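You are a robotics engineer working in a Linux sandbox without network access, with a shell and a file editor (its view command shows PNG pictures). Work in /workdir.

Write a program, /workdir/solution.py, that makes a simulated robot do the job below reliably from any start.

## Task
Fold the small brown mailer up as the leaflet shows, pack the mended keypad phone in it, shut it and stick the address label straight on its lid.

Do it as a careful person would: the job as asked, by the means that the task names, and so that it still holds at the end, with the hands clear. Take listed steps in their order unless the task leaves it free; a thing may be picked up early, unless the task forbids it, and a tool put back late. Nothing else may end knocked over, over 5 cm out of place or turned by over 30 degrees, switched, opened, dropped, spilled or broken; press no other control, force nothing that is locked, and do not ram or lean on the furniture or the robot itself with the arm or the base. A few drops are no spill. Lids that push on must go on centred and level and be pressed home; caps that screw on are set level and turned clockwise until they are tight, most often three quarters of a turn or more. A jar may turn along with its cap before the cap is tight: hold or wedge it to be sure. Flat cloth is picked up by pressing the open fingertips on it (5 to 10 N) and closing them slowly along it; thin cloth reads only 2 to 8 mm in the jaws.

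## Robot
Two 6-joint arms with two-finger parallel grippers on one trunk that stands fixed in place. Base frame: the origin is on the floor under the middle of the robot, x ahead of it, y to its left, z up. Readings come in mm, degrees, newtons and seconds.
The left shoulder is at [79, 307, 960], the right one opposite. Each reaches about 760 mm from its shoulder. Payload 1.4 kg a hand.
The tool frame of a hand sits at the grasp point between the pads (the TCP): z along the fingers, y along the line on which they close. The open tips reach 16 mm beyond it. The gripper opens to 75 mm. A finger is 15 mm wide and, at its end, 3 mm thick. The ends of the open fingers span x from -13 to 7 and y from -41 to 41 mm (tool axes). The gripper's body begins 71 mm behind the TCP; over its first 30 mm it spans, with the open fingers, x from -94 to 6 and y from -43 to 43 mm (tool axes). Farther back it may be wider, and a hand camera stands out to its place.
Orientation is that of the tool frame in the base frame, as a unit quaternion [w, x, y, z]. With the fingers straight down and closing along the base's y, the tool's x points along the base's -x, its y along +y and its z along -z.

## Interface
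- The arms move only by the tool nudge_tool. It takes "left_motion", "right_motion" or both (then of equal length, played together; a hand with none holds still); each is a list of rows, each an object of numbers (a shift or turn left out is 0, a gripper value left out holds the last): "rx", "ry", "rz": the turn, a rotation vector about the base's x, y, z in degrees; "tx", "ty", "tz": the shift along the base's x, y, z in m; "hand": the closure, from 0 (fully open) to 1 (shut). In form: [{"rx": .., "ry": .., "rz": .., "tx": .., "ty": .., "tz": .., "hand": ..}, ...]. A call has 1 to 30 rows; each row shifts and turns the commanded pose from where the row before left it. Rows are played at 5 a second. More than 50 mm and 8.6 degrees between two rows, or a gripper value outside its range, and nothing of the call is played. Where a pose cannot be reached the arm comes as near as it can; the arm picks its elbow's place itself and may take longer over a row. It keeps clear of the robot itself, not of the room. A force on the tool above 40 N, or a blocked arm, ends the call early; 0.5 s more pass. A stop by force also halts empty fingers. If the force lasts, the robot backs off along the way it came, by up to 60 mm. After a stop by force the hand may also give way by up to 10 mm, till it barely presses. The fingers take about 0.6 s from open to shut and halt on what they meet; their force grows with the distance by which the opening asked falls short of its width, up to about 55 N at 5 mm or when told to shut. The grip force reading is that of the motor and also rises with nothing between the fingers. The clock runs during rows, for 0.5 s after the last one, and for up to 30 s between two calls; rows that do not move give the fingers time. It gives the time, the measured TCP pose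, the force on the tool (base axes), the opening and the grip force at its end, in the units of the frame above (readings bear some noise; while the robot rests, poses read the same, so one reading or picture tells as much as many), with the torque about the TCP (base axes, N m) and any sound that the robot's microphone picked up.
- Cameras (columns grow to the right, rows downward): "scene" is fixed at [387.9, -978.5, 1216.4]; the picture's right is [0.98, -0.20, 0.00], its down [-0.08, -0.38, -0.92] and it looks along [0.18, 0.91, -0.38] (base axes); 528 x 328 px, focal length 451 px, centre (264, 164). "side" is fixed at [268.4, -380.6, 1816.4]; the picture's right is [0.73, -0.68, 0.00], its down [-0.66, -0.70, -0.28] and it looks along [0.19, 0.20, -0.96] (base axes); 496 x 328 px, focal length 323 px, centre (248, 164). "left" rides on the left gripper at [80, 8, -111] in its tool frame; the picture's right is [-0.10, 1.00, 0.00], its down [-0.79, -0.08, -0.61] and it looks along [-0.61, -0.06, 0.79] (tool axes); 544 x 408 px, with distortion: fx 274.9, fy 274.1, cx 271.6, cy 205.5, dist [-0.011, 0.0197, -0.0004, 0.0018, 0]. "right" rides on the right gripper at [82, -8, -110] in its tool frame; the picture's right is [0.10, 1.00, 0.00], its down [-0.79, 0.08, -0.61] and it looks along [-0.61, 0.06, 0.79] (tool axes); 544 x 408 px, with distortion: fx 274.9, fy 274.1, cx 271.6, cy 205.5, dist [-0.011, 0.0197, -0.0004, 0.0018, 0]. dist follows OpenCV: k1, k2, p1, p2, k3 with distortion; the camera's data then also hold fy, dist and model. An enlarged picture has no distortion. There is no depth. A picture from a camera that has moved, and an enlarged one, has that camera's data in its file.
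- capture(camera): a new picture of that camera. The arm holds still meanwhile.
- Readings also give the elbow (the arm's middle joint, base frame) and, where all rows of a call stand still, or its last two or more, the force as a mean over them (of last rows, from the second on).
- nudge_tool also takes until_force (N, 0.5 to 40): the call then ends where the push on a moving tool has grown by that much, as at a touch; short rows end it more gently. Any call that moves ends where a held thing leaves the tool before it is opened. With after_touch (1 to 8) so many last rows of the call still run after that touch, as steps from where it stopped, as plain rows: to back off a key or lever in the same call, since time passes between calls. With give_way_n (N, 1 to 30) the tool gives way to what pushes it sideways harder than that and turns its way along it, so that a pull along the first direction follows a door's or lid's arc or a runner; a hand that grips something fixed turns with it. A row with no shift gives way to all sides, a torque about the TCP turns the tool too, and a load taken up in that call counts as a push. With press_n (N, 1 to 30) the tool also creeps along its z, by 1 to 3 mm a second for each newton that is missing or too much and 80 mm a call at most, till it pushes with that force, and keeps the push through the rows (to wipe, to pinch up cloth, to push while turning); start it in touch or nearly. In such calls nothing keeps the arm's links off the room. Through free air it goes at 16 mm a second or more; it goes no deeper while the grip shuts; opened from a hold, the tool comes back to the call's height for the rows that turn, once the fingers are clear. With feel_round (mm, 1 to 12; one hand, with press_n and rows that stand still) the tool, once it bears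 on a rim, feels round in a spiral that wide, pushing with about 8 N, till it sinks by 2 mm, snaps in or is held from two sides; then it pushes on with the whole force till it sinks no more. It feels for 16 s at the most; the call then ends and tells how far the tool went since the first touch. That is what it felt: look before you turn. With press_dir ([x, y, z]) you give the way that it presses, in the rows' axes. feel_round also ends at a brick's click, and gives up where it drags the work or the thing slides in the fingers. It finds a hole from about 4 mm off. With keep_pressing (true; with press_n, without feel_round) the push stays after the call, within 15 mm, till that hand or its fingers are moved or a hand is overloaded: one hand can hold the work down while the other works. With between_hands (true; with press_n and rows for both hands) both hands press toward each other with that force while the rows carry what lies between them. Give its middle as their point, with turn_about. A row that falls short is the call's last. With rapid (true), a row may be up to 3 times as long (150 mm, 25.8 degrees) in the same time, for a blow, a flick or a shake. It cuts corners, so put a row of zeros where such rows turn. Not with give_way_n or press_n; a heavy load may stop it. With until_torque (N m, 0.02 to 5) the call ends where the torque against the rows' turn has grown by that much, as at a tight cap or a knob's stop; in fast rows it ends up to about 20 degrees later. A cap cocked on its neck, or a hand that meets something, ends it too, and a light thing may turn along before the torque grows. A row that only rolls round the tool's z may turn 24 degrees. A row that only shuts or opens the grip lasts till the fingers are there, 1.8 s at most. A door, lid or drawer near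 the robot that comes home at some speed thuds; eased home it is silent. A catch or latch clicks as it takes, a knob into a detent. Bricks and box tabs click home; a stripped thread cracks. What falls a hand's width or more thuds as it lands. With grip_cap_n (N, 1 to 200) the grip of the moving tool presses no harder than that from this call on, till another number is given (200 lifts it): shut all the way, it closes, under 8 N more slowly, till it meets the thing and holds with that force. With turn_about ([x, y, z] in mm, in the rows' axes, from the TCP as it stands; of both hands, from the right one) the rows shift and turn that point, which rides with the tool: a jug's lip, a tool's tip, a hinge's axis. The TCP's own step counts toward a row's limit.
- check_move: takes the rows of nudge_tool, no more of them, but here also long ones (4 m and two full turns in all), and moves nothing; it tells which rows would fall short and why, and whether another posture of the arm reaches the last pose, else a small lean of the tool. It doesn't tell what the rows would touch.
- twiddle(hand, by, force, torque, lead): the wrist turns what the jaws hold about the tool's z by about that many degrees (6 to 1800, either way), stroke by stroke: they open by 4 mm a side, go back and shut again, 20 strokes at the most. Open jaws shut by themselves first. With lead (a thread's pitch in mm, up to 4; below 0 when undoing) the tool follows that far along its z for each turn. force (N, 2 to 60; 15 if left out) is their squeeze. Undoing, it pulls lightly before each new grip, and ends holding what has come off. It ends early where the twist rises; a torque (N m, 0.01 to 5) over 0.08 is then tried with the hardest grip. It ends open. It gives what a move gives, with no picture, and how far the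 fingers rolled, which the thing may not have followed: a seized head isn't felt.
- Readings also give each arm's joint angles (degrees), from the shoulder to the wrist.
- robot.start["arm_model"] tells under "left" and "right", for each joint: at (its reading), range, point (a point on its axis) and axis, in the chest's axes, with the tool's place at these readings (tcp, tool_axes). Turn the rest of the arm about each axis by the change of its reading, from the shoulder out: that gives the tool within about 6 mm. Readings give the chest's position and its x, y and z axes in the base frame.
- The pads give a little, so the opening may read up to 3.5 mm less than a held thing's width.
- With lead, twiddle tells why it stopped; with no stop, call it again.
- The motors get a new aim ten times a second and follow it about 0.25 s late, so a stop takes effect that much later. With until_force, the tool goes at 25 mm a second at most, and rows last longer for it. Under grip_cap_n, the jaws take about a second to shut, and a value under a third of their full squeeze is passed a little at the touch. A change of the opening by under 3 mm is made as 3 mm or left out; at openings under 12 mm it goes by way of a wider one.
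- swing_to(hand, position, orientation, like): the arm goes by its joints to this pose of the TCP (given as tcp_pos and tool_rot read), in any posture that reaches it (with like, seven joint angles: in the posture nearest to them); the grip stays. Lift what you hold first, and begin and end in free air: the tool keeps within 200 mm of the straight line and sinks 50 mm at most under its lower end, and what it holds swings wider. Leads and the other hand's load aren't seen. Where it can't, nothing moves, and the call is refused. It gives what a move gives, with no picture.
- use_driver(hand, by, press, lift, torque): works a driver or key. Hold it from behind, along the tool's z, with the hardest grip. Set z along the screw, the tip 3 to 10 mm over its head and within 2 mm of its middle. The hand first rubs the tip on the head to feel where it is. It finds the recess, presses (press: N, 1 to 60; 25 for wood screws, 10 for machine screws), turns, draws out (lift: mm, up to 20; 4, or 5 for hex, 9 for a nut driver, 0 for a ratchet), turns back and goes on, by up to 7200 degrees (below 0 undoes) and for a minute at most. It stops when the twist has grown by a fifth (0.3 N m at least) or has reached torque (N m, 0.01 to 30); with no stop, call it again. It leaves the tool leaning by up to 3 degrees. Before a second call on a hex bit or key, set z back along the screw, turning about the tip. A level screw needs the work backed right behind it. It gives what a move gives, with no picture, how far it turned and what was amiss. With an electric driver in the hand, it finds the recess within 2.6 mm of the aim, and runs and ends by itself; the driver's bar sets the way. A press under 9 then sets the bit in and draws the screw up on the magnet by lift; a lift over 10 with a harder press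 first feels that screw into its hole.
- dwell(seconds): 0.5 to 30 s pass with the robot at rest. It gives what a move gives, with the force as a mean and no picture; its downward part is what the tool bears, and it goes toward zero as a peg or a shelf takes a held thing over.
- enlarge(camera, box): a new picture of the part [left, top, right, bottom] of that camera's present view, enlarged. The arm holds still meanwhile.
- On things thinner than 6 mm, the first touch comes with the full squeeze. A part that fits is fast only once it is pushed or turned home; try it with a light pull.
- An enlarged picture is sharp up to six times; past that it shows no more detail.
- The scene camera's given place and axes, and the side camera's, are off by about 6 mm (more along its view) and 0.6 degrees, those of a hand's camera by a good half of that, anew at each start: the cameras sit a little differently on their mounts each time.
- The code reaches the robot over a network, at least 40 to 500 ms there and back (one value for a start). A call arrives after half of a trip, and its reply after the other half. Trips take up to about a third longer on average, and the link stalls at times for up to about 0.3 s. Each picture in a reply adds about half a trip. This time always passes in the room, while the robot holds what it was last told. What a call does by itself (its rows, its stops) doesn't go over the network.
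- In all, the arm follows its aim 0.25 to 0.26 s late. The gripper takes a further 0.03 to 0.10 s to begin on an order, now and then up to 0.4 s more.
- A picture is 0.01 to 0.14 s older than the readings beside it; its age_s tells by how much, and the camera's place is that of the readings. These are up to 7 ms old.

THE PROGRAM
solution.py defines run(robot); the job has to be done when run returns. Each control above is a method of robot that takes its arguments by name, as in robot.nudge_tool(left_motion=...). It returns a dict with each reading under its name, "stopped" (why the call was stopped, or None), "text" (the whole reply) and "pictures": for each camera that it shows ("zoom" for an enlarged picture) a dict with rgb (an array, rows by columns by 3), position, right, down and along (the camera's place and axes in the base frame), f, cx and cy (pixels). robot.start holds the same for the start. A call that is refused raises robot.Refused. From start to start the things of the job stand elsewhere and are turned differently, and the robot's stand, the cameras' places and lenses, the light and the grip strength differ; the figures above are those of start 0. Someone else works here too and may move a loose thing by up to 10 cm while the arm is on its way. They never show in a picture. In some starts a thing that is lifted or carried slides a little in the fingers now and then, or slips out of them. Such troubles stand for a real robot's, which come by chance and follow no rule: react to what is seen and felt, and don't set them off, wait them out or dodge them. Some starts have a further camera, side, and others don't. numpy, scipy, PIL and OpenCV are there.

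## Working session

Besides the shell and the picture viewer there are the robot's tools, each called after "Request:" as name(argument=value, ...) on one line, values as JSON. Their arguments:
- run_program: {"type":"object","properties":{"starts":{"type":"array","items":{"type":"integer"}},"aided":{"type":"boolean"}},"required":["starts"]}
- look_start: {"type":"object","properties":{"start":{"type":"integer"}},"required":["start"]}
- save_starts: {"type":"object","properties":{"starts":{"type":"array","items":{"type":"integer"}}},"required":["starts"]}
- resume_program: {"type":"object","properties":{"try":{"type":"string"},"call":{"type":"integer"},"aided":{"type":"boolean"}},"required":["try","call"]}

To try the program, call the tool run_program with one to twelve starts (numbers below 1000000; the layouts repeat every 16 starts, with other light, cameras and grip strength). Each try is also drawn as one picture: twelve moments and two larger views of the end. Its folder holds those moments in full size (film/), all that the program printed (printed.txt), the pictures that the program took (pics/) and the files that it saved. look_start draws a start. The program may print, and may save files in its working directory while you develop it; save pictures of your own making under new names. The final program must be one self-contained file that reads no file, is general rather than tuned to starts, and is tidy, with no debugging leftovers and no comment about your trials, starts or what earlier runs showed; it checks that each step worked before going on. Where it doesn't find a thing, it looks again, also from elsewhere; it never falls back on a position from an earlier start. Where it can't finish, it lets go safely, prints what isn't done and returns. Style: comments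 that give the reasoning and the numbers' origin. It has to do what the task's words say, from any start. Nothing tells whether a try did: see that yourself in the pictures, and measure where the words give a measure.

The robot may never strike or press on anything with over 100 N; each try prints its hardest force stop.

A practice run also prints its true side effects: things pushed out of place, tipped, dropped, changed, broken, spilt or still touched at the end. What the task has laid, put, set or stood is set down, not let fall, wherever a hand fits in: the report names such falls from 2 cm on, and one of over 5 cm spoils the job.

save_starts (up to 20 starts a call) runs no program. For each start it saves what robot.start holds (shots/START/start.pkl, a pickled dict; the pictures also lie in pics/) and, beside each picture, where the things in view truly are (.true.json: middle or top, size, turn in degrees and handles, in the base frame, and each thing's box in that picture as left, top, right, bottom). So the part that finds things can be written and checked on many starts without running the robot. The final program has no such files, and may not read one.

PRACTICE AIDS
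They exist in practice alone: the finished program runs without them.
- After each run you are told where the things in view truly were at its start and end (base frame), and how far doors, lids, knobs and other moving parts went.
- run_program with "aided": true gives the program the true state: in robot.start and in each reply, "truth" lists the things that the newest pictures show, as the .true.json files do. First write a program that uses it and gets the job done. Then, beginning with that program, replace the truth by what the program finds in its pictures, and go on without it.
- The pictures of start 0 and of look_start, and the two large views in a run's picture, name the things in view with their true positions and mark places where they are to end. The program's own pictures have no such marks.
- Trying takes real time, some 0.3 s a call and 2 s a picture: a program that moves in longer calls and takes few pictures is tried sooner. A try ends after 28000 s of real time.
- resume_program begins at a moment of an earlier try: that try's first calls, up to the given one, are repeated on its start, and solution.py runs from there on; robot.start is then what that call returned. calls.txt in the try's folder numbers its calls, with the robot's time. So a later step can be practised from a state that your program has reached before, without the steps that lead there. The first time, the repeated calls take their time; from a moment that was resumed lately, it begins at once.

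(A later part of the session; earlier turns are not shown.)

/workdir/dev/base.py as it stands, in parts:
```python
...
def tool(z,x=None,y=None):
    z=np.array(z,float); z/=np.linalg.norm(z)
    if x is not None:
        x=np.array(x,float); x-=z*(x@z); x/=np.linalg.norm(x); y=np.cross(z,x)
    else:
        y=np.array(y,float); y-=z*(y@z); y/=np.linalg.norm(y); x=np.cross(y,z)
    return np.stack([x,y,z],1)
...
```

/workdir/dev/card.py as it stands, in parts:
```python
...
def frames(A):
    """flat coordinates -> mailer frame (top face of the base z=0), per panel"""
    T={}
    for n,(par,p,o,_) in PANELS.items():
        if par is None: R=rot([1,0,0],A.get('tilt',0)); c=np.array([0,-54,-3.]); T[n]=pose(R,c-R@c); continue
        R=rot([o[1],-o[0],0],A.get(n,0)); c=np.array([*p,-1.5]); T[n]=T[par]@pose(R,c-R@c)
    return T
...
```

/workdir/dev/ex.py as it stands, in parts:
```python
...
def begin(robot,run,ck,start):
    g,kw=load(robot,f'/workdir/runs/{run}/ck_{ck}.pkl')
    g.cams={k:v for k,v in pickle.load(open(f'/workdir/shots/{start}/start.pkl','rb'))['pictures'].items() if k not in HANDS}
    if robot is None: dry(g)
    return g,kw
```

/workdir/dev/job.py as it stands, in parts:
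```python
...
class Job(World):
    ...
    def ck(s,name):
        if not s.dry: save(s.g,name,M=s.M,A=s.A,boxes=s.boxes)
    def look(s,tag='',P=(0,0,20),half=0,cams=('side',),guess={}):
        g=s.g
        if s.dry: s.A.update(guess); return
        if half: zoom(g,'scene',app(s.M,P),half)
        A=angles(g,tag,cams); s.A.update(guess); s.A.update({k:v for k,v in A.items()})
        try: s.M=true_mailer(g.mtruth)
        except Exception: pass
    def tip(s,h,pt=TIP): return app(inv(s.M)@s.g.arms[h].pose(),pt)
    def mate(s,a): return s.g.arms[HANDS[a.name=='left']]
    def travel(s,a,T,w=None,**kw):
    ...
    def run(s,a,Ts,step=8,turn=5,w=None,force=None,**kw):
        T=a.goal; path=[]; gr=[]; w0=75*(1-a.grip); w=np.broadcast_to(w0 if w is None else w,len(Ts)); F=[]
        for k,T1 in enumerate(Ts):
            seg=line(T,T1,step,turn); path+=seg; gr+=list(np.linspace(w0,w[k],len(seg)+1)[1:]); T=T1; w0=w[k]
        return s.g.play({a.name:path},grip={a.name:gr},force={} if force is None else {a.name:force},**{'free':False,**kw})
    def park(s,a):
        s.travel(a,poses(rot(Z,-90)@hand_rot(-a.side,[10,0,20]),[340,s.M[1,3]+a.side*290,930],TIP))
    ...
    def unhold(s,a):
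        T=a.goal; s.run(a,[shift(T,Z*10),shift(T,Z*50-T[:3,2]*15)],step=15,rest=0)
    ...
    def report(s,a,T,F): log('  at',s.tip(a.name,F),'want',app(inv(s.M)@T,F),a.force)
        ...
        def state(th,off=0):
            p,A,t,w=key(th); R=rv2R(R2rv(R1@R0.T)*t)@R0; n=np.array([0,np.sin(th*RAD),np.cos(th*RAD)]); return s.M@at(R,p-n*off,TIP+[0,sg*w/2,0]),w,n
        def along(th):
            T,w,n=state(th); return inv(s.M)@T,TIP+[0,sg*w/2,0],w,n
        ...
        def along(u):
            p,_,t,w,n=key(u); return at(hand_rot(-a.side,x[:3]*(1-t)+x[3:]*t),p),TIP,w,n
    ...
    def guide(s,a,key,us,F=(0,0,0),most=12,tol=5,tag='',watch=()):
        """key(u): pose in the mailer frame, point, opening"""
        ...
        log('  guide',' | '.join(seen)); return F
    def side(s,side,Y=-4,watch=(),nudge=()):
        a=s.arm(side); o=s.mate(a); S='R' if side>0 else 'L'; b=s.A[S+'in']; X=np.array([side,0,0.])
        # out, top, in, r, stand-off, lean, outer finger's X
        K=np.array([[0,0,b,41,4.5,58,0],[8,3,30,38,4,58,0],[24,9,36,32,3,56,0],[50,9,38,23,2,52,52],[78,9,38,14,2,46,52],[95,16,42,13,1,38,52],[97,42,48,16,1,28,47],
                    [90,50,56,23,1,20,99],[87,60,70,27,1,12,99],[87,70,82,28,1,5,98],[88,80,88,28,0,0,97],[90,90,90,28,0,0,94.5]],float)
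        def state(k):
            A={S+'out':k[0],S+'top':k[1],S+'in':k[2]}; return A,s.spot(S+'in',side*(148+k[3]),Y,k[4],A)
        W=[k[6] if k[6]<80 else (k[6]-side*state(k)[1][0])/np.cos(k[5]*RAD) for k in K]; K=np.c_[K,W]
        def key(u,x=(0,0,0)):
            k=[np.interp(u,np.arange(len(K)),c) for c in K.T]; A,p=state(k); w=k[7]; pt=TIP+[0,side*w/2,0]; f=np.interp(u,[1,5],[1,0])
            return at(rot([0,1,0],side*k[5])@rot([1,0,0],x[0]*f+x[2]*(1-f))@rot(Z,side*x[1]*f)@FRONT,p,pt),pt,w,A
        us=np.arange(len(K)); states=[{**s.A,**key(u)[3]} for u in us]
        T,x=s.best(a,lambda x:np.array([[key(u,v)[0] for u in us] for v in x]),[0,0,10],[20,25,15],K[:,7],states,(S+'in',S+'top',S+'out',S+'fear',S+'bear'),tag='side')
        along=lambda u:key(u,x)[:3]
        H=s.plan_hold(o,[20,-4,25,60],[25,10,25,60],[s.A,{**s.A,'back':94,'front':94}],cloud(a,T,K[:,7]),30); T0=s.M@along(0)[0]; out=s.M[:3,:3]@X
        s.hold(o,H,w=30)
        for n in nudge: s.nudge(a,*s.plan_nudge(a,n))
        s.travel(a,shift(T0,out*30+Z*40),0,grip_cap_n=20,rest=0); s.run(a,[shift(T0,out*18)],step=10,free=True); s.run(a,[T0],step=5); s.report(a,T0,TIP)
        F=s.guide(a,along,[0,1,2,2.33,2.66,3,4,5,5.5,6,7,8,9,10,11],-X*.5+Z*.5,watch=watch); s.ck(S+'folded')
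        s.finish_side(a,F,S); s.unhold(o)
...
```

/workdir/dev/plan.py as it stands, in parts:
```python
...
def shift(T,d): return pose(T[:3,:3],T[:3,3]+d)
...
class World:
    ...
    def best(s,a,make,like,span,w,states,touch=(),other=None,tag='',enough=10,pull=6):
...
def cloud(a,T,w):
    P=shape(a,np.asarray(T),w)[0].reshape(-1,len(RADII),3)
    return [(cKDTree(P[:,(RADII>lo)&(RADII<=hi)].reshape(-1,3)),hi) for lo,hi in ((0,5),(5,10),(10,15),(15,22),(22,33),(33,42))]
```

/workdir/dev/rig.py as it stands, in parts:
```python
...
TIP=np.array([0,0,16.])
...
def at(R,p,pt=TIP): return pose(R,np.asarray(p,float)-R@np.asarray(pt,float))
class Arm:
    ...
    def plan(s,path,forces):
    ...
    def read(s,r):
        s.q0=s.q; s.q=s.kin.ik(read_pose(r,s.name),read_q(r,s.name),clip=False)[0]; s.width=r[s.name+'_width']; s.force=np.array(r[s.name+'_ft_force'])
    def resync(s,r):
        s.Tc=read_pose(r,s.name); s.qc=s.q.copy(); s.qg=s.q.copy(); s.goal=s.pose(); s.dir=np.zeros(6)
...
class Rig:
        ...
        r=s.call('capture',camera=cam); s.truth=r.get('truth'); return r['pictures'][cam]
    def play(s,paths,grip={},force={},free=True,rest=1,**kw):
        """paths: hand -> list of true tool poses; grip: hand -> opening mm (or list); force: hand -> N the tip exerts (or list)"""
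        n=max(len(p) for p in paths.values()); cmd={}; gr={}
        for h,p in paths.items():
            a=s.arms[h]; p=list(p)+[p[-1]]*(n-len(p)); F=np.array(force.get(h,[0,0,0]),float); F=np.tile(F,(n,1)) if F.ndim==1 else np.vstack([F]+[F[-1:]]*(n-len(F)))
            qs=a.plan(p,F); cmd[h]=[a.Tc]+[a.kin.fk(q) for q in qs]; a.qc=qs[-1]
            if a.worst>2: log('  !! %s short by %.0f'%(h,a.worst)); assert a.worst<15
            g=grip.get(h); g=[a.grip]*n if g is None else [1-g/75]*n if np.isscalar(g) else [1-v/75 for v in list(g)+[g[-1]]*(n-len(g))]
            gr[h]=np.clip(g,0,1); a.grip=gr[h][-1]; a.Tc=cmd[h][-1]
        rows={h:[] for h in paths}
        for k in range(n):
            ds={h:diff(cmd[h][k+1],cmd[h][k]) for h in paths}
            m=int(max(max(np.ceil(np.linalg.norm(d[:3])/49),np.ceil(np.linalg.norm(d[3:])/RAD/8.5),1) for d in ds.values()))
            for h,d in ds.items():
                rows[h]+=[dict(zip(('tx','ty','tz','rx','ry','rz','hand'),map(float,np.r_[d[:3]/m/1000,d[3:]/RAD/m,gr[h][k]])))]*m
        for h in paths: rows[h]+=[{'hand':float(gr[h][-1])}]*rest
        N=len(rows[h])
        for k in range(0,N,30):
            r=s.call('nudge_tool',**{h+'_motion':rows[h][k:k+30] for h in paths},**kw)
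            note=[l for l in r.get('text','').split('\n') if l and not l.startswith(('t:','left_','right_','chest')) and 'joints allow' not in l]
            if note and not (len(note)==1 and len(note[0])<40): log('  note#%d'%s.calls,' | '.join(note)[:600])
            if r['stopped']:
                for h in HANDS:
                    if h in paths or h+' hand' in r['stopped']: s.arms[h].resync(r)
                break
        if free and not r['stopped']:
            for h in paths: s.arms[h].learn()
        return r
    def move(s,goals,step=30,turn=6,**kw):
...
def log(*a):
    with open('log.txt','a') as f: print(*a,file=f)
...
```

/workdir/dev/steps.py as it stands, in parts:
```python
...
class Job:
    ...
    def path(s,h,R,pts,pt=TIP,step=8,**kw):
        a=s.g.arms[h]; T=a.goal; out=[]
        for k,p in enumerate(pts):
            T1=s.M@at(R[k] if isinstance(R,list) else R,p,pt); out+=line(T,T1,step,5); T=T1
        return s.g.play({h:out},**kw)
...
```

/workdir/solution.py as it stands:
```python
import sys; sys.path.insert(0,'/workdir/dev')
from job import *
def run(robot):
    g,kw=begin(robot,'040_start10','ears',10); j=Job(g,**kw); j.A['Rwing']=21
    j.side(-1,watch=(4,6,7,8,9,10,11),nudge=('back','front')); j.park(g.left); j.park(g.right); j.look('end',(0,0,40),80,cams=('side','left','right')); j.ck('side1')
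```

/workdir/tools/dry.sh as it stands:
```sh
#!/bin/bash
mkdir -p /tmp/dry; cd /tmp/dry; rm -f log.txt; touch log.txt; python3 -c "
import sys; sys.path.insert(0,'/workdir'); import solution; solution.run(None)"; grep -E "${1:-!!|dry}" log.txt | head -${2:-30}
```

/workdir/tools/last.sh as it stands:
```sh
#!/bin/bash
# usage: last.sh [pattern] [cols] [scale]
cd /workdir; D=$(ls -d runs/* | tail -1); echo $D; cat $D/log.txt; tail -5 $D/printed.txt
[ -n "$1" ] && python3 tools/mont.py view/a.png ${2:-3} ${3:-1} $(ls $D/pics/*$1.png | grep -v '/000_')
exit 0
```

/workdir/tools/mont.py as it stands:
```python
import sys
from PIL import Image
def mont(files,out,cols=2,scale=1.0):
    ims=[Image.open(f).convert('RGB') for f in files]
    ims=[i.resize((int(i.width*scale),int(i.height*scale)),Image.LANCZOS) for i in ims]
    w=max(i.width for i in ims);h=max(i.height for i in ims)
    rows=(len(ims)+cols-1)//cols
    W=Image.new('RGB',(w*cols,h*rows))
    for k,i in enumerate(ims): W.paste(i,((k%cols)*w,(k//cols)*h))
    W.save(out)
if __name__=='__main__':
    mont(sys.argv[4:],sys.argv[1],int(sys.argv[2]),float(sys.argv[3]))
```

View /workdir/view/a.png

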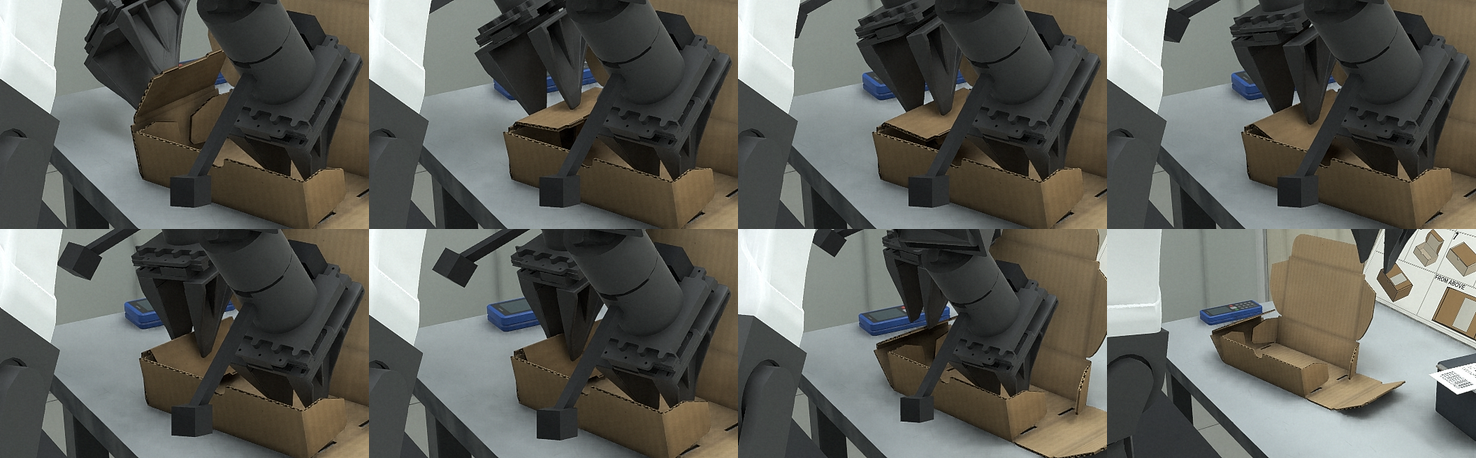

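```bash
cd /workdir; python3 - <<'E'
p='dev/job.py'; t=open(p).read()
a=t.index("        K=np.array([[0,0,b,41"); b=t.index("        def state(k):")
t=t[:a]+'''        K=np.array([[0,0,b,41,4.5,58,0],[8,3,30,38,4,58,0],[24,9,36,32,3,56,0],[50,9,38,23,2,52,52],[78,9,38,14,2,48,52],[95,16,42,13,1,44,52],[97,42,48,15,1,42,48],
                    [90,55,55,17,1,45,98],[88,66,70,17,0,46,96.5],[89,80,75,19,0,26,95.5],[90,90,90,22,0,0,94.5]],float)
'''+t[b:]
a=t.index("        F=s.guide(a,along,[0,1,2"); 
t=t[:a]+'''        F=s.guide(a,along,[0,1,2,2.33,2.66,3,4,5,5.5,6,7],-X*.5+Z*.5,watch=watch); s.unhold(o); s.park(o); s.look('unheld')
        F=s.guide(a,along,[7,7.5,8],F,watch=watch); s.ck(S+'half'); R=s.M[:3,:3]
        def go(u,N,tag,less=0):
            K=[along(v) for v in np.linspace(go.u,u,5)[1:]]; Ns=np.linspace(go.N,N,5)[1:]; go.u=u; go.N=N
            s.g.play({a.name:[s.M@k[0] for k in K]},grip={a.name:[k[2]-less for k in K]},force={a.name:[[*(R@(F*[1,1,0]-Z*n)),*K[-1][1]] for n in Ns]},free=False,rest=2,grip_cap_n=20)
            log('  ',tag,s.tip(a.name,K[-1][1]),'want',app(K[-1][0],K[-1][1]),'w %.1f/%.1f'%(a.width,K[-1][2]),a.force,s.g.last[a.name+'_grip_force']); s.look(tag,(side*90,0,30),30)
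        go.u=8; go.N=-F[2]
        go(8,12,'press12'); go(8,22,'press22'); go(9,18,'roll9'); go(9.5,18,'roll9.5'); go(10,18,'roll10'); go(10,18,'squeeze',5); s.ck(S+'folded')
        s.g.play({a.name:[a.goal]*3},grip={a.name:26},free=False); s.run(a,[shift(a.goal,Z*50)],step=12); s.look('free',(side*90,0,30),45)
'''
open(p,'w').write(t)
E
sed -i "s/watch=(4,6,7,8,9,10,11),nudge=('back','front')/watch=(6,8),nudge=('back',)/" solution.py
time tools/dry.sh 'plan|!!|room|aim|want'
```

```text
  plan side left [-11  24   9] {'trunk': 9, 'phone': 10, 'table': 13}
  plan hold right [42  2 36  0] {'front': 6, 'other': 8, 'tuck': 12}
  hold [40.4  6.4  5.4] want [42.5  2.1  0. ] [0. 0. 0.] [  1.2   0.8 -17.7]
  plan nudge left [ 63   0   4  56 -24  54] {'Lwing': -5, 'phone': -3, 'Lbear': 9}
  !! travel left {'phone': -3, 'reach': 17, 'tuck': 18}
  !! travel left {'trunk': -2, 'phone': 2, 'tuck': 19}
  at [-189.4   -3.6    5.8] want [-188.7   -4.     6.2] [0. 0. 0.]
   press12 [-72.1  -5.1  43. ] want [-75.1  -4.   38.8] w 30.8/30.8 [0. 0. 0.] 24.7
   press22 [-69.7  -5.6  47.1] want [-75.1  -4.   38.8] w 30.8/30.8 [0. 0. 0.] 24.7
   roll9 [-72.4  -2.6  35.7] want [-77.3  -4.   31.4] w 20.3/20.3 [0. 0. 0.] 24.7
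   roll9.5 [-77.   -2.7  30.5] want [-80.4  -4.   27.5] w 15.1/15.1 [0. 0. 0.] 24.7
   roll10 [-83.8  -3.1  26.6] want [-84.5  -4.   24.5] w 10.0/10.0 [0. 0. 0.] 24.7
   squeeze [-83.8  -3.1  26.6] want [-84.5  -4.   24.5] w 5.0/10.0 [0. 0. 0.] 24.7
real	0m4.769s
user	0m4.742s
sys	0m0.133s
```

Request:
resume_program(try="040_start10", call=314, aided=true)

```text
start 10: the program ran to its end; ended at 569 s after 69 calls; force stops 0; side effects: post box front is still touched; post box left side is still touched; post box left inner is still touched; picture: runs/043_start10/film.png
truly, at the start (base frame, mm): small brown mailer middle [401.0, 29.0, 741.0], turned -82.0 degrees; mended keypad phone middle [525.0, 246.0, 748.0], turned -43.0 degrees; small brown mailer inside top [405.0, 29.0, 743.0], turned -82.0 degrees; address label middle [524.0, -251.0, 815.0], turned -97.0 degrees; small brown mailer left inner wall middle [376.0, 199.0, 741.0], turned to 0.0 degrees (shut 90.0, open 0.0); small brown mailer left wall top middle [380.0, 172.0, 741.0], turned to 0.0 degrees (shut 90.0, open 0.0); label feeder middle [562.0, -256.0, 777.0], turned -97.0 degrees; small brown mailer left front ear middle [309.0, 130.0, 741.0], turned to -0.0 degrees (shut 90.0, open 0.0); small brown mailer left outer wall middle [384.0, 145.0, 741.0], turned to 0.0 degrees (shut 90.0, open 0.0); small brown mailer right inner wall middle [425.0, -141.0, 741.0], turned to 0.0 degrees (shut 90.0, open 0.0); small brown mailer right front ear middle [341.0, -94.0, 741.0], turned to -0.0 degrees (shut 90.0, open 0.0); small brown mailer right wall top middle [421.0, -115.0, 741.0], turned to 0.0 degrees (shut 90.0, open 0.0); small brown mailer left back ear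 middle [461.0, 151.0, 741.0], turned to 0.0 degrees (shut 90.0, open 0.0)
truly, at the end (base frame, mm): small brown mailer middle [287.0, 314.0, 896.0], turned -126.0 degrees; mended keypad phone middle [448.0, 310.0, 748.0], turned 0.0 degrees; small brown mailer inside top [290.0, 312.0, 894.0], turned -126.0 degrees; address label middle [524.0, -251.0, 815.0], turned -97.0 degrees; small brown mailer left front ear middle [335.0, 382.0, 952.0], turned to 89.2 degrees (shut 90.0, open 0.0); small brown mailer left outer wall middle [356.0, 377.0, 924.0], turned to 88.7 degrees (shut 90.0, open 0.0); small brown mailer left inner wall middle [351.0, 361.0, 926.0], turned to 107.9 degrees (shut 90.0, open 0.0); small brown mailer left wall top middle [370.0, 361.0, 940.0], turned to 47.3 degrees (shut 90.0, open 0.0); small brown mailer left back ear middle [375.0, 363.0, 898.0], turned to 89.2 degrees (shut 90.0, open 0.0); small brown mailer front wall middle [267.0, 318.0, 956.0], turned to 80.2 degrees (shut 90.0, open 0.0); small brown mailer back wall middle [334.0, 285.0, 866.0], turned to 80.1 degrees (shut 90.0, open 0.0); small brown mailer left lid wing middle [444.0, 320.0, 915.0], turned to -1.5 degrees (shut 90.0, open 0.0); small brown mailer lid middle [385.0, 242.0, 901.0], turned to -1.4 degrees (shut 90.0, open 0.0); small brown mailer right back ear middle [264.0, 209.0, 869.0], turned to 60.2 degrees (shut 90.0, open 0.0); small brown mailer tuck flap middle [435.0, 200.0, 934.0], turned to -1.0 degrees (shut 90.0, open 0.0); small brown mailer right outer wall middle [218.0, 220.0, 881.0], turned to 0.6 degrees (shut 90.0, open 0.0)
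truly, parts that move: small brown mailer left inner wall turns from 90 (shut) to 0 (open) degrees: 0 at the start, 0 to 120.9 on the way, 107.9 at the end; small brown mailer left wall top turns from 90 (shut) to 0 (open) degrees: 0 at the start, -0.9 to 63.3 on the way, 47.3 at the end; small brown mailer left front ear turns from 90 (shut) to 0 (open) degrees: -0 at the start, -0 to 107 on the way, 89.2 at the end; small brown mailer left outer wall turns from 90 (shut) to 0 (open) degrees: 0 at the start, 0 to 93.2 on the way, 88.7 at the end; small brown mailer right inner wall turns from 90 (shut) to 0 (open) degrees: 0 at the start, 0 to 23.8 on the way, 23.8 at the end; small brown mailer right front ear turns from 90 (shut) to 0 (open) degrees: -0 at the start, -0 to 90.4 on the way, 89.9 at the end; small brown mailer right wall top turns from 90 (shut) to 0 (open) degrees: 0 at the start, 0 to 0.5 on the way, 0.5 at the end; small brown mailer left back ear turns from 90 (shut) to 0 (open) degrees: 0 at the start, 0 to 106.7 on the way, 89.2 at the end
```

```bash
cd /workdir; tools/last.sh zoom 4 0.7 | grep -v 'plan\|!! travel\|follow' | sed 's/ | seen.*//; s/Rbear=[0-9]* Rfear=[0-9]*//' | cut -c1-330
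```

```text
runs/043_start10
  hold [39.9  2.5  3. ] want [42.5  2.1  0. ] [-5.6 -1.5 21.3] [  1.9   0.9 -17. ]
   [nudge #327] ([400.0, 39.0, 741.0], -66.0, 0) Lbear=81 Lfear=80 Lwing=-1  back=92 front=80
   [rest #329] ([400.0, 39.0, 741.0], -66.0, 0) Lbear=81 Lin=19 Lwing=-1  back=83 front=80
  at [-192.3   -5.4    7.2] want [-188.7   -4.     6.2] [ 0.1  7.9 -1.4]
  guide 1.0:F0,0 e2,-0 w0 | 2.0:F1,0 e2,-0 w0 | 2.3:F2,-0 e1,1 w-0 | 2.7:F2,-0 e-1,-1 w-0 | 3.0:F2,-0 e-1,-1 w0 | 4.0:F2,-0 e-2,-3 w0 | 5.0:F2,-1 e-0,-3 w0 | 5.5:F2,-1 e-1,-7 w-1 | 6.0:F3,-2 e-4,-6 w1
   [u 6 #343] ([402.0, 39.0, 741.0], -67.0, 0) Lbear=106 Lfear=107 Lin=48 Lout=93 Ltop=30 Lwing=-1  back=78 front=79
  note#344 stopped in row 2 (left hand): the held thing left the tool; the commanded pose is now the measured one
  guide 7.0:F3,-3 e-4,-7 w-0
   [unheld #347] ([404.0, 36.0, 741.0], -66.0, 0) Lbear=95 Lfear=97 Lin=50 Lout=91 Ltop=29 Lwing=-1  back=77 front=79 lid=-1 tuck=-1
  guide 7.5:F3,-3 e-8,-12 w1 | 7.5:F3,-4 e-9,-9 w1 | 7.5:F2,-5 e-7,-7 w1 | 8.0:F1,-5 e-6,-5 w0 | 8.0:F0,-5 e-5,-6 w0 | 8.0:F-1,-5 e-5,-6 w0
   [u 8 #355] ([408.0, 29.0, 741.0], -66.0, 0) Lbear=87 Lfear=88 Lin=65 Lout=84 Ltop=57 Lwing=-1  back=77 front=79 lid=-1 tuck=-1
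  guide 
== checkpoint Lhalf call 355 t 543.4
   press12 [-73.3  -3.5  36.2] want [-75.1  -4.   38.8] w 31.7/30.8 [-2.8  1.3 14.1] 5.7
   [press12 #358] ([408.0, 29.0, 741.0], -66.0, 0) Lbear=88 Lfear=88 Lin=76 Lout=87 Ltop=61 Lwing=-3  back=77 front=79 lid=-1 tuck=-1
   press22 [-76.3  -5.3  35.5] want [-75.1  -4.   38.8] w 32.0/30.8 [ 3.5 -3.2 14.3] 7.2
   [press22 #361] ([407.0, 29.0, 743.0], -67.0, 1) Lbear=88 Lfear=88 Lin=76 Lout=87 Ltop=63 Lwing=-3  back=77 front=79 lid=-1 tuck=-1
  note#362 stopped in row 6 (left hand): the held thing left the tool; the commanded pose is now the measured one
   roll9 [-87.4  -0.5  24. ] want [-77.3  -4.   31.4] w 20.8/20.3 [-1.4  1.6  1.2] 2.5
   [roll9 #364] ([402.0, 38.0, 743.0], -68.0, 1) Lbear=89 Lfear=89 Lin=105 Lout=88 Ltop=55 Lwing=-2  back=78 front=79 lid=-3 tuck=-1
  note#365 stopped in row 7 (left hand): the held thing left the tool; the commanded pose is now the measured one
   roll9.5 [-103.2   -4.9    3.9] want [-80.4  -4.   27.5] w 13.9/15.1 [0.  0.1 1.6] 4.1
   [roll9.5 #367] ([395.0, 59.0, 742.0], -68.0, 1) Lbear=89 Lfear=89 Lin=120 Lout=90 Ltop=52 Lwing=-1  back=80 front=80 lid=-7 tuck=-1
  note#368 stopped in row 6 (left hand): the held thing left the tool; the commanded pose is now the measured one
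   roll10 [-105.2   -8.5    2.9] want [-84.5  -4.   24.5] w 11.0/10.0 [-0.2  0.3  1.8] 6.9
   [roll10 #370] ([387.0, 76.0, 743.0], -68.0, 2) Lbear=90 Lfear=90 Lin=120 Lout=90 Ltop=57 Lwing=-1  back=80 front=80 lid=-8 tuck=-1
   squeeze [-97.6  -7.8   2.6] want [-84.5  -4.   24.5] w 9.1/10.0 [ 4.3 -3.2  1.8] 17.7
   [squeeze #373] ([383.0, 86.0, 743.0], -68.0, 2) Lbear=90 Lfear=89 Lin=120 Lout=90 Ltop=58 Lwing=-1  back=80 front=81 lid=-7 tuck=-1
== checkpoint Lfolded call 373 t 558.7
   [free #377] ([366.0, 83.0, 793.0], -72.0, 44) Lbear=89 Lfear=89 Lin=107 Lout=88 Ltop=48 Lwing=-1  back=80 front=80 lid=-1 tuck=-1
   [end #383] ([287.0, 314.0, 896.0], -126.0, 52) Lbear=89 Lfear=89 Lin=107 Lout=88 Ltop=47 Lwing=-1  back=80 front=80 lid=-1 tuck=-1
== checkpoint side1 call 383 t 567.8
```

View /workdir/view/a.png

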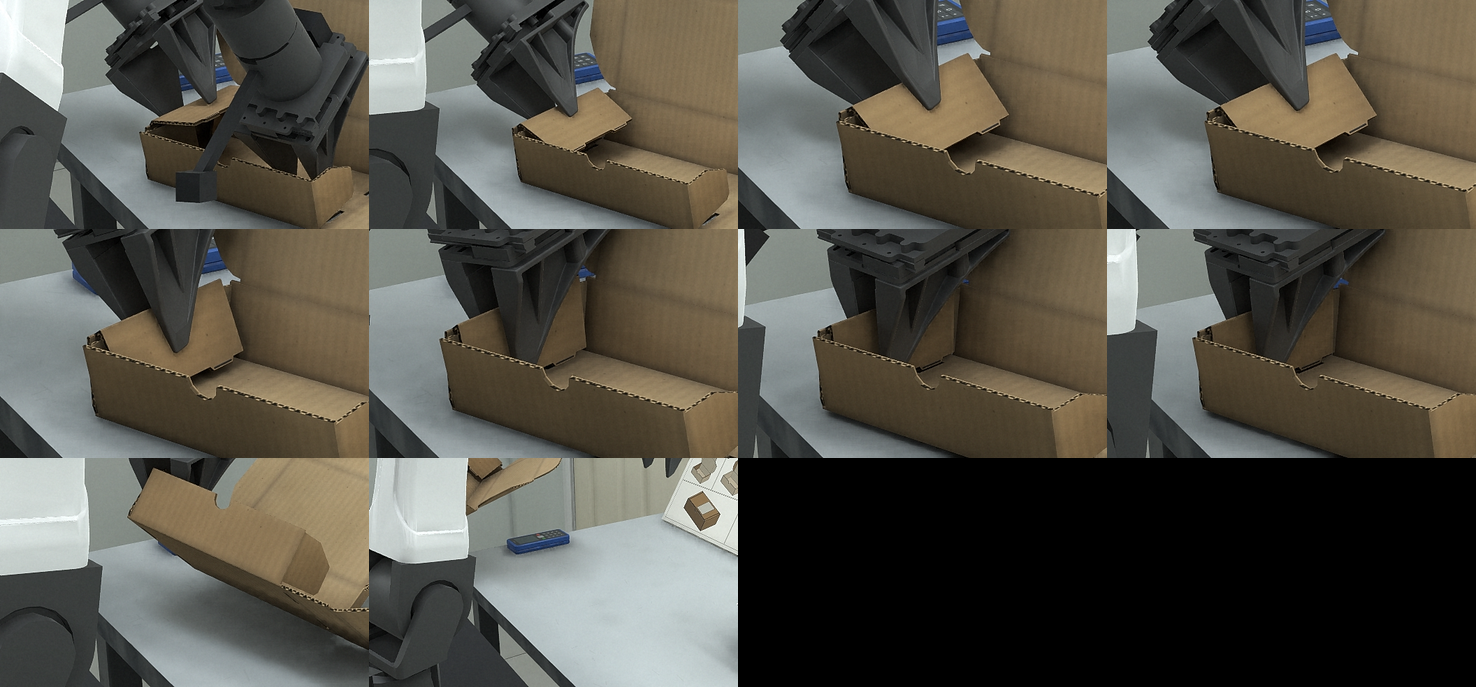

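```bash
cd /workdir; python3 - <<'E'
p='dev/rig.py'; t=open(p).read()
t=t.replace("n=max(len(p) for p in paths.values()); cmd={}; gr={}","n=max(len(p) for p in paths.values()); cmd={}; gr={}; full={}; Fs={}; idx=[]")
t=t.replace("            qs=a.plan(p,F); cmd","            full[h]=p; Fs[h]=F; qs=a.plan(p,F); cmd")
t=t.replace("            for h,d in ds.items():\n                rows[h]+=","            idx+=[k]*m\n            for h,d in ds.items():\n                rows[h]+=")
t=t.replace("""s.arms[h].resync(r)
                break""","""s.arms[h].resync(r)
                if 'left the tool' in r['stopped'] and again:
                    i=(idx+[n-1]*30)[k+int(r['stopped'].split('row ')[1].split()[0])-1]
                    return s.play({h:full[h][i:] for h in paths},{h:list(75*(1-gr[h][i:])) for h in paths},{h:Fs[h][i:] for h in paths},False,rest,again-1,**kw)
                break""").replace("free=True,rest=1,**kw):\n        \"\"\"","free=True,rest=1,again=4,**kw):\n        \"\"\"")
open(p,'w').write(t)
p='dev/job.py'; t=open(p).read()
a=t.index("        F=s.guide(a,along,[0,1,2"); 
t=t[:a]+'''        F=s.guide(a,along,[0,1,2,2.33,2.66,3,4,5,5.5,6,7],-X*.5+Z*.5,watch=watch); s.unhold(o); s.park(o); s.look('unheld')
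'''
t=t.replace("def side(s,side,Y=-4,watch=(),nudge=()):","def side(s,side,Y=-4,watch=(),nudge=(),plan=False):").replace("        along=lambda u:key(u,x)[:3]\n","        along=lambda u:key(u,x)[:3]\n        if plan: return along\n")
t+='''    def press_ears(s,a,N=12):
        side=-a.side; S='R' if side>0 else 'L'; A0=dict(s.A)
        def key(f,up=0):
            A={**A0,**{n:A0[n]+(93-A0[n])*f for n in ('front','back')}}; F=frames(A)
            p,q=[app(F[S+n],[side*130,sy*(54+35.8),-1.5]) for n,sy in (('fear',-1),('bear',1))]; d=q-p; m=(p+q)/2; d[2]*=.5
            return m+Z*up,d/np.linalg.norm(d),np.hypot(*d[:2])-3,A
        K=[key(0,45),key(0,8)]+[key(f) for f in (0,.33,.66,1)]; w=np.array([k[2] for k in K])
        def make(x): return np.array([[at(tool(rot([0,1,0],side*v[0])@-Z-k[1]*(k[1]@(rot([0,1,0],side*v[0])@-Z)),y=k[1]*-side),k[0],TIP+[1,0,0]) for k in K] for v in x])
        o=s.mate(a); T,x=s.best(a,make,[0],[15],w,[k[3] for k in K],(S+'fear',S+'bear'),cloud(o,[o.goal],o.width),'ears')
        s.travel(a,T[0],w[0],grip_cap_n=20); s.run(a,T[1:2],step=10,free=True); s.report(a,T[1],TIP); s.look('over',(side*95,0,30),30)
        s.g.play({a.name:list(T[2:])+[T[-1]]*2},grip={a.name:list(w[2:])},force={a.name:[-Z*N*f for f in (0,.15,.3,.5,.8,1)]},free=False); s.report(a,T[-1],TIP); s.look('ears pressed',(side*95,0,30),30)
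'''
open(p,'w').write(t)
E
cat > solution.py <<'E'
import sys; sys.path.insert(0,'/workdir/dev')
from job import *
def run(robot):
    g,kw=begin(robot,'043_start10','Lhalf',10); j=Job(g,**kw); a=g.left; A=dict(j.A); j.A.update(Lin=20,Lout=0,Ltop=0); along=j.side(-1,plan=True); j.A=A
    j.press_ears(g.right); j.ck('pressed')
    F=j.guide(a,along,[8,8.33,8.66,9,9.33,9.66,10],[-1,0,-3],most=8,watch=(8.33,9,10))
    g.play({a.name:[a.goal]*4},grip={a.name:6},force={a.name:-Z*4},free=False); log(a.width); j.look('squeezed',(-90,0,30),30); j.ck('squeezed')
    g.play({a.name:[a.goal]*4},grip={a.name:70},free=False); j.look('opened',(-90,0,30),30)
    j.run(a,[shift(a.goal,Z*70)],step=12); j.unhold(g.right); j.park(g.left); j.park(g.right); j.look('end',(0,0,40),80,cams=('side','left','right')); j.ck('side1')
E
time tools/dry.sh 'plan|!!|room|aim|want'
```

```text
  plan side left [-7 21 16] {'trunk': 9, 'phone': 11, 'Ltop': 13}
  plan ears right [1] {'Rwing': -21, 'tuck': -20, 'lid': -19}Traceback (most recent call last):
  File "<string>", line 2, in <module>
    import sys; sys.path.insert(0,'/workdir'); import solution; solution.run(None)
                                                                ~~~~~~~~~~~~^^^^^^
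  File "/workdir/solution.py", line 5, in run
    j.press_ears(g.right); j.ck('pressed')
    ~~~~~~~~~~~~^^^^^^^^^
  File "/workdir/dev/job.py", line 286, in press_ears
    o=s.mate(a); T,x=s.best(a,make,[0],[15],w,[k[3] for k in K],(S+'fear',S+'bear'),cloud(o,[o.goal],o.width),'ears')
                     ~~~~~~^^^^^^^^^^^^^^^^^^^^^^^^^^^^^^^^^^^^^^^^^^^^^^^^^^^^^^^^^^^^^^^^^^^^^^^^^^^^^^^^^^^^^^^^^^
  File "/workdir/dev/plan.py", line 77, in best
    assert s.spare>-15 and y.get('reach',0)>-6,y
           ^^^^^^^^^^^^^^^^^^^^^^^^^^^^^^^^^^^
AssertionError: {'Rwing': -21, 'tuck': -20, 'lid': -19}

real	0m4.302s
user	0m4.249s
sys	0m0.145s
```

```bash
cd /workdir && ls && wc -l dev/*.py tools/* && cat solution.py && cat tools/dry.sh tools/last.sh
```

```text
dev
pics
runs
shots
solution.py
start0
tools
view
   58 dev/base.py
   43 dev/blank.py
   37 dev/card.py
    7 dev/ex.py
   69 dev/geo.py
  288 dev/job.py
   82 dev/plan.py
  195 dev/rig.py
   94 dev/steps.py
    3 tools/dry.sh
   40 tools/fitarm.py
   32 tools/fitarm2.py
   33 tools/fitarm3.py
   32 tools/fric.py
    5 tools/last.sh
   13 tools/layouts.py
   12 tools/mont.py
   19 tools/outl.py
   14 tools/pnp.py
   11 tools/rect.py
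   22 tools/scan.py
 1109 total
import sys; sys.path.insert(0,'/workdir/dev')
from job import *
def run(robot):
    g,kw=begin(robot,'043_start10','Lhalf',10); j=Job(g,**kw); a=g.left; A=dict(j.A); j.A.update(Lin=20,Lout=0,Ltop=0); along=j.side(-1,plan=True); j.A=A
    j.press_ears(g.right); j.ck('pressed')
    F=j.guide(a,along,[8,8.33,8.66,9,9.33,9.66,10],[-1,0,-3],most=8,watch=(8.33,9,10))
    g.play({a.name:[a.goal]*4},grip={a.name:6},force={a.name:-Z*4},free=False); log(a.width); j.look('squeezed',(-90,0,30),30); j.ck('squeezed')
    g.play({a.name:[a.goal]*4},grip={a.name:70},free=False); j.look('opened',(-90,0,30),30)
    j.run(a,[shift(a.goal,Z*70)],step=12); j.unhold(g.right); j.park(g.left); j.park(g.right); j.look('end',(0,0,40),80,cams=('side','left','right')); j.ck('side1')
#!/bin/bash
mkdir -p /tmp/dry; cd /tmp/dry; rm -f log.txt; touch log.txt; python3 -c "
import sys; sys.path.insert(0,'/workdir'); import solution; solution.run(None)"; grep -E "${1:-!!|dry}" log.txt | head -${2:-30}
#!/bin/bash
# usage: last.sh [pattern] [cols] [scale]
cd /workdir; D=$(ls -d runs/* | tail -1); echo $D; cat $D/log.txt; tail -5 $D/printed.txt
[ -n "$1" ] && python3 tools/mont.py view/a.png ${2:-3} ${3:-1} $(ls $D/pics/*$1.png | grep -v '/000_')
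exit 0
```

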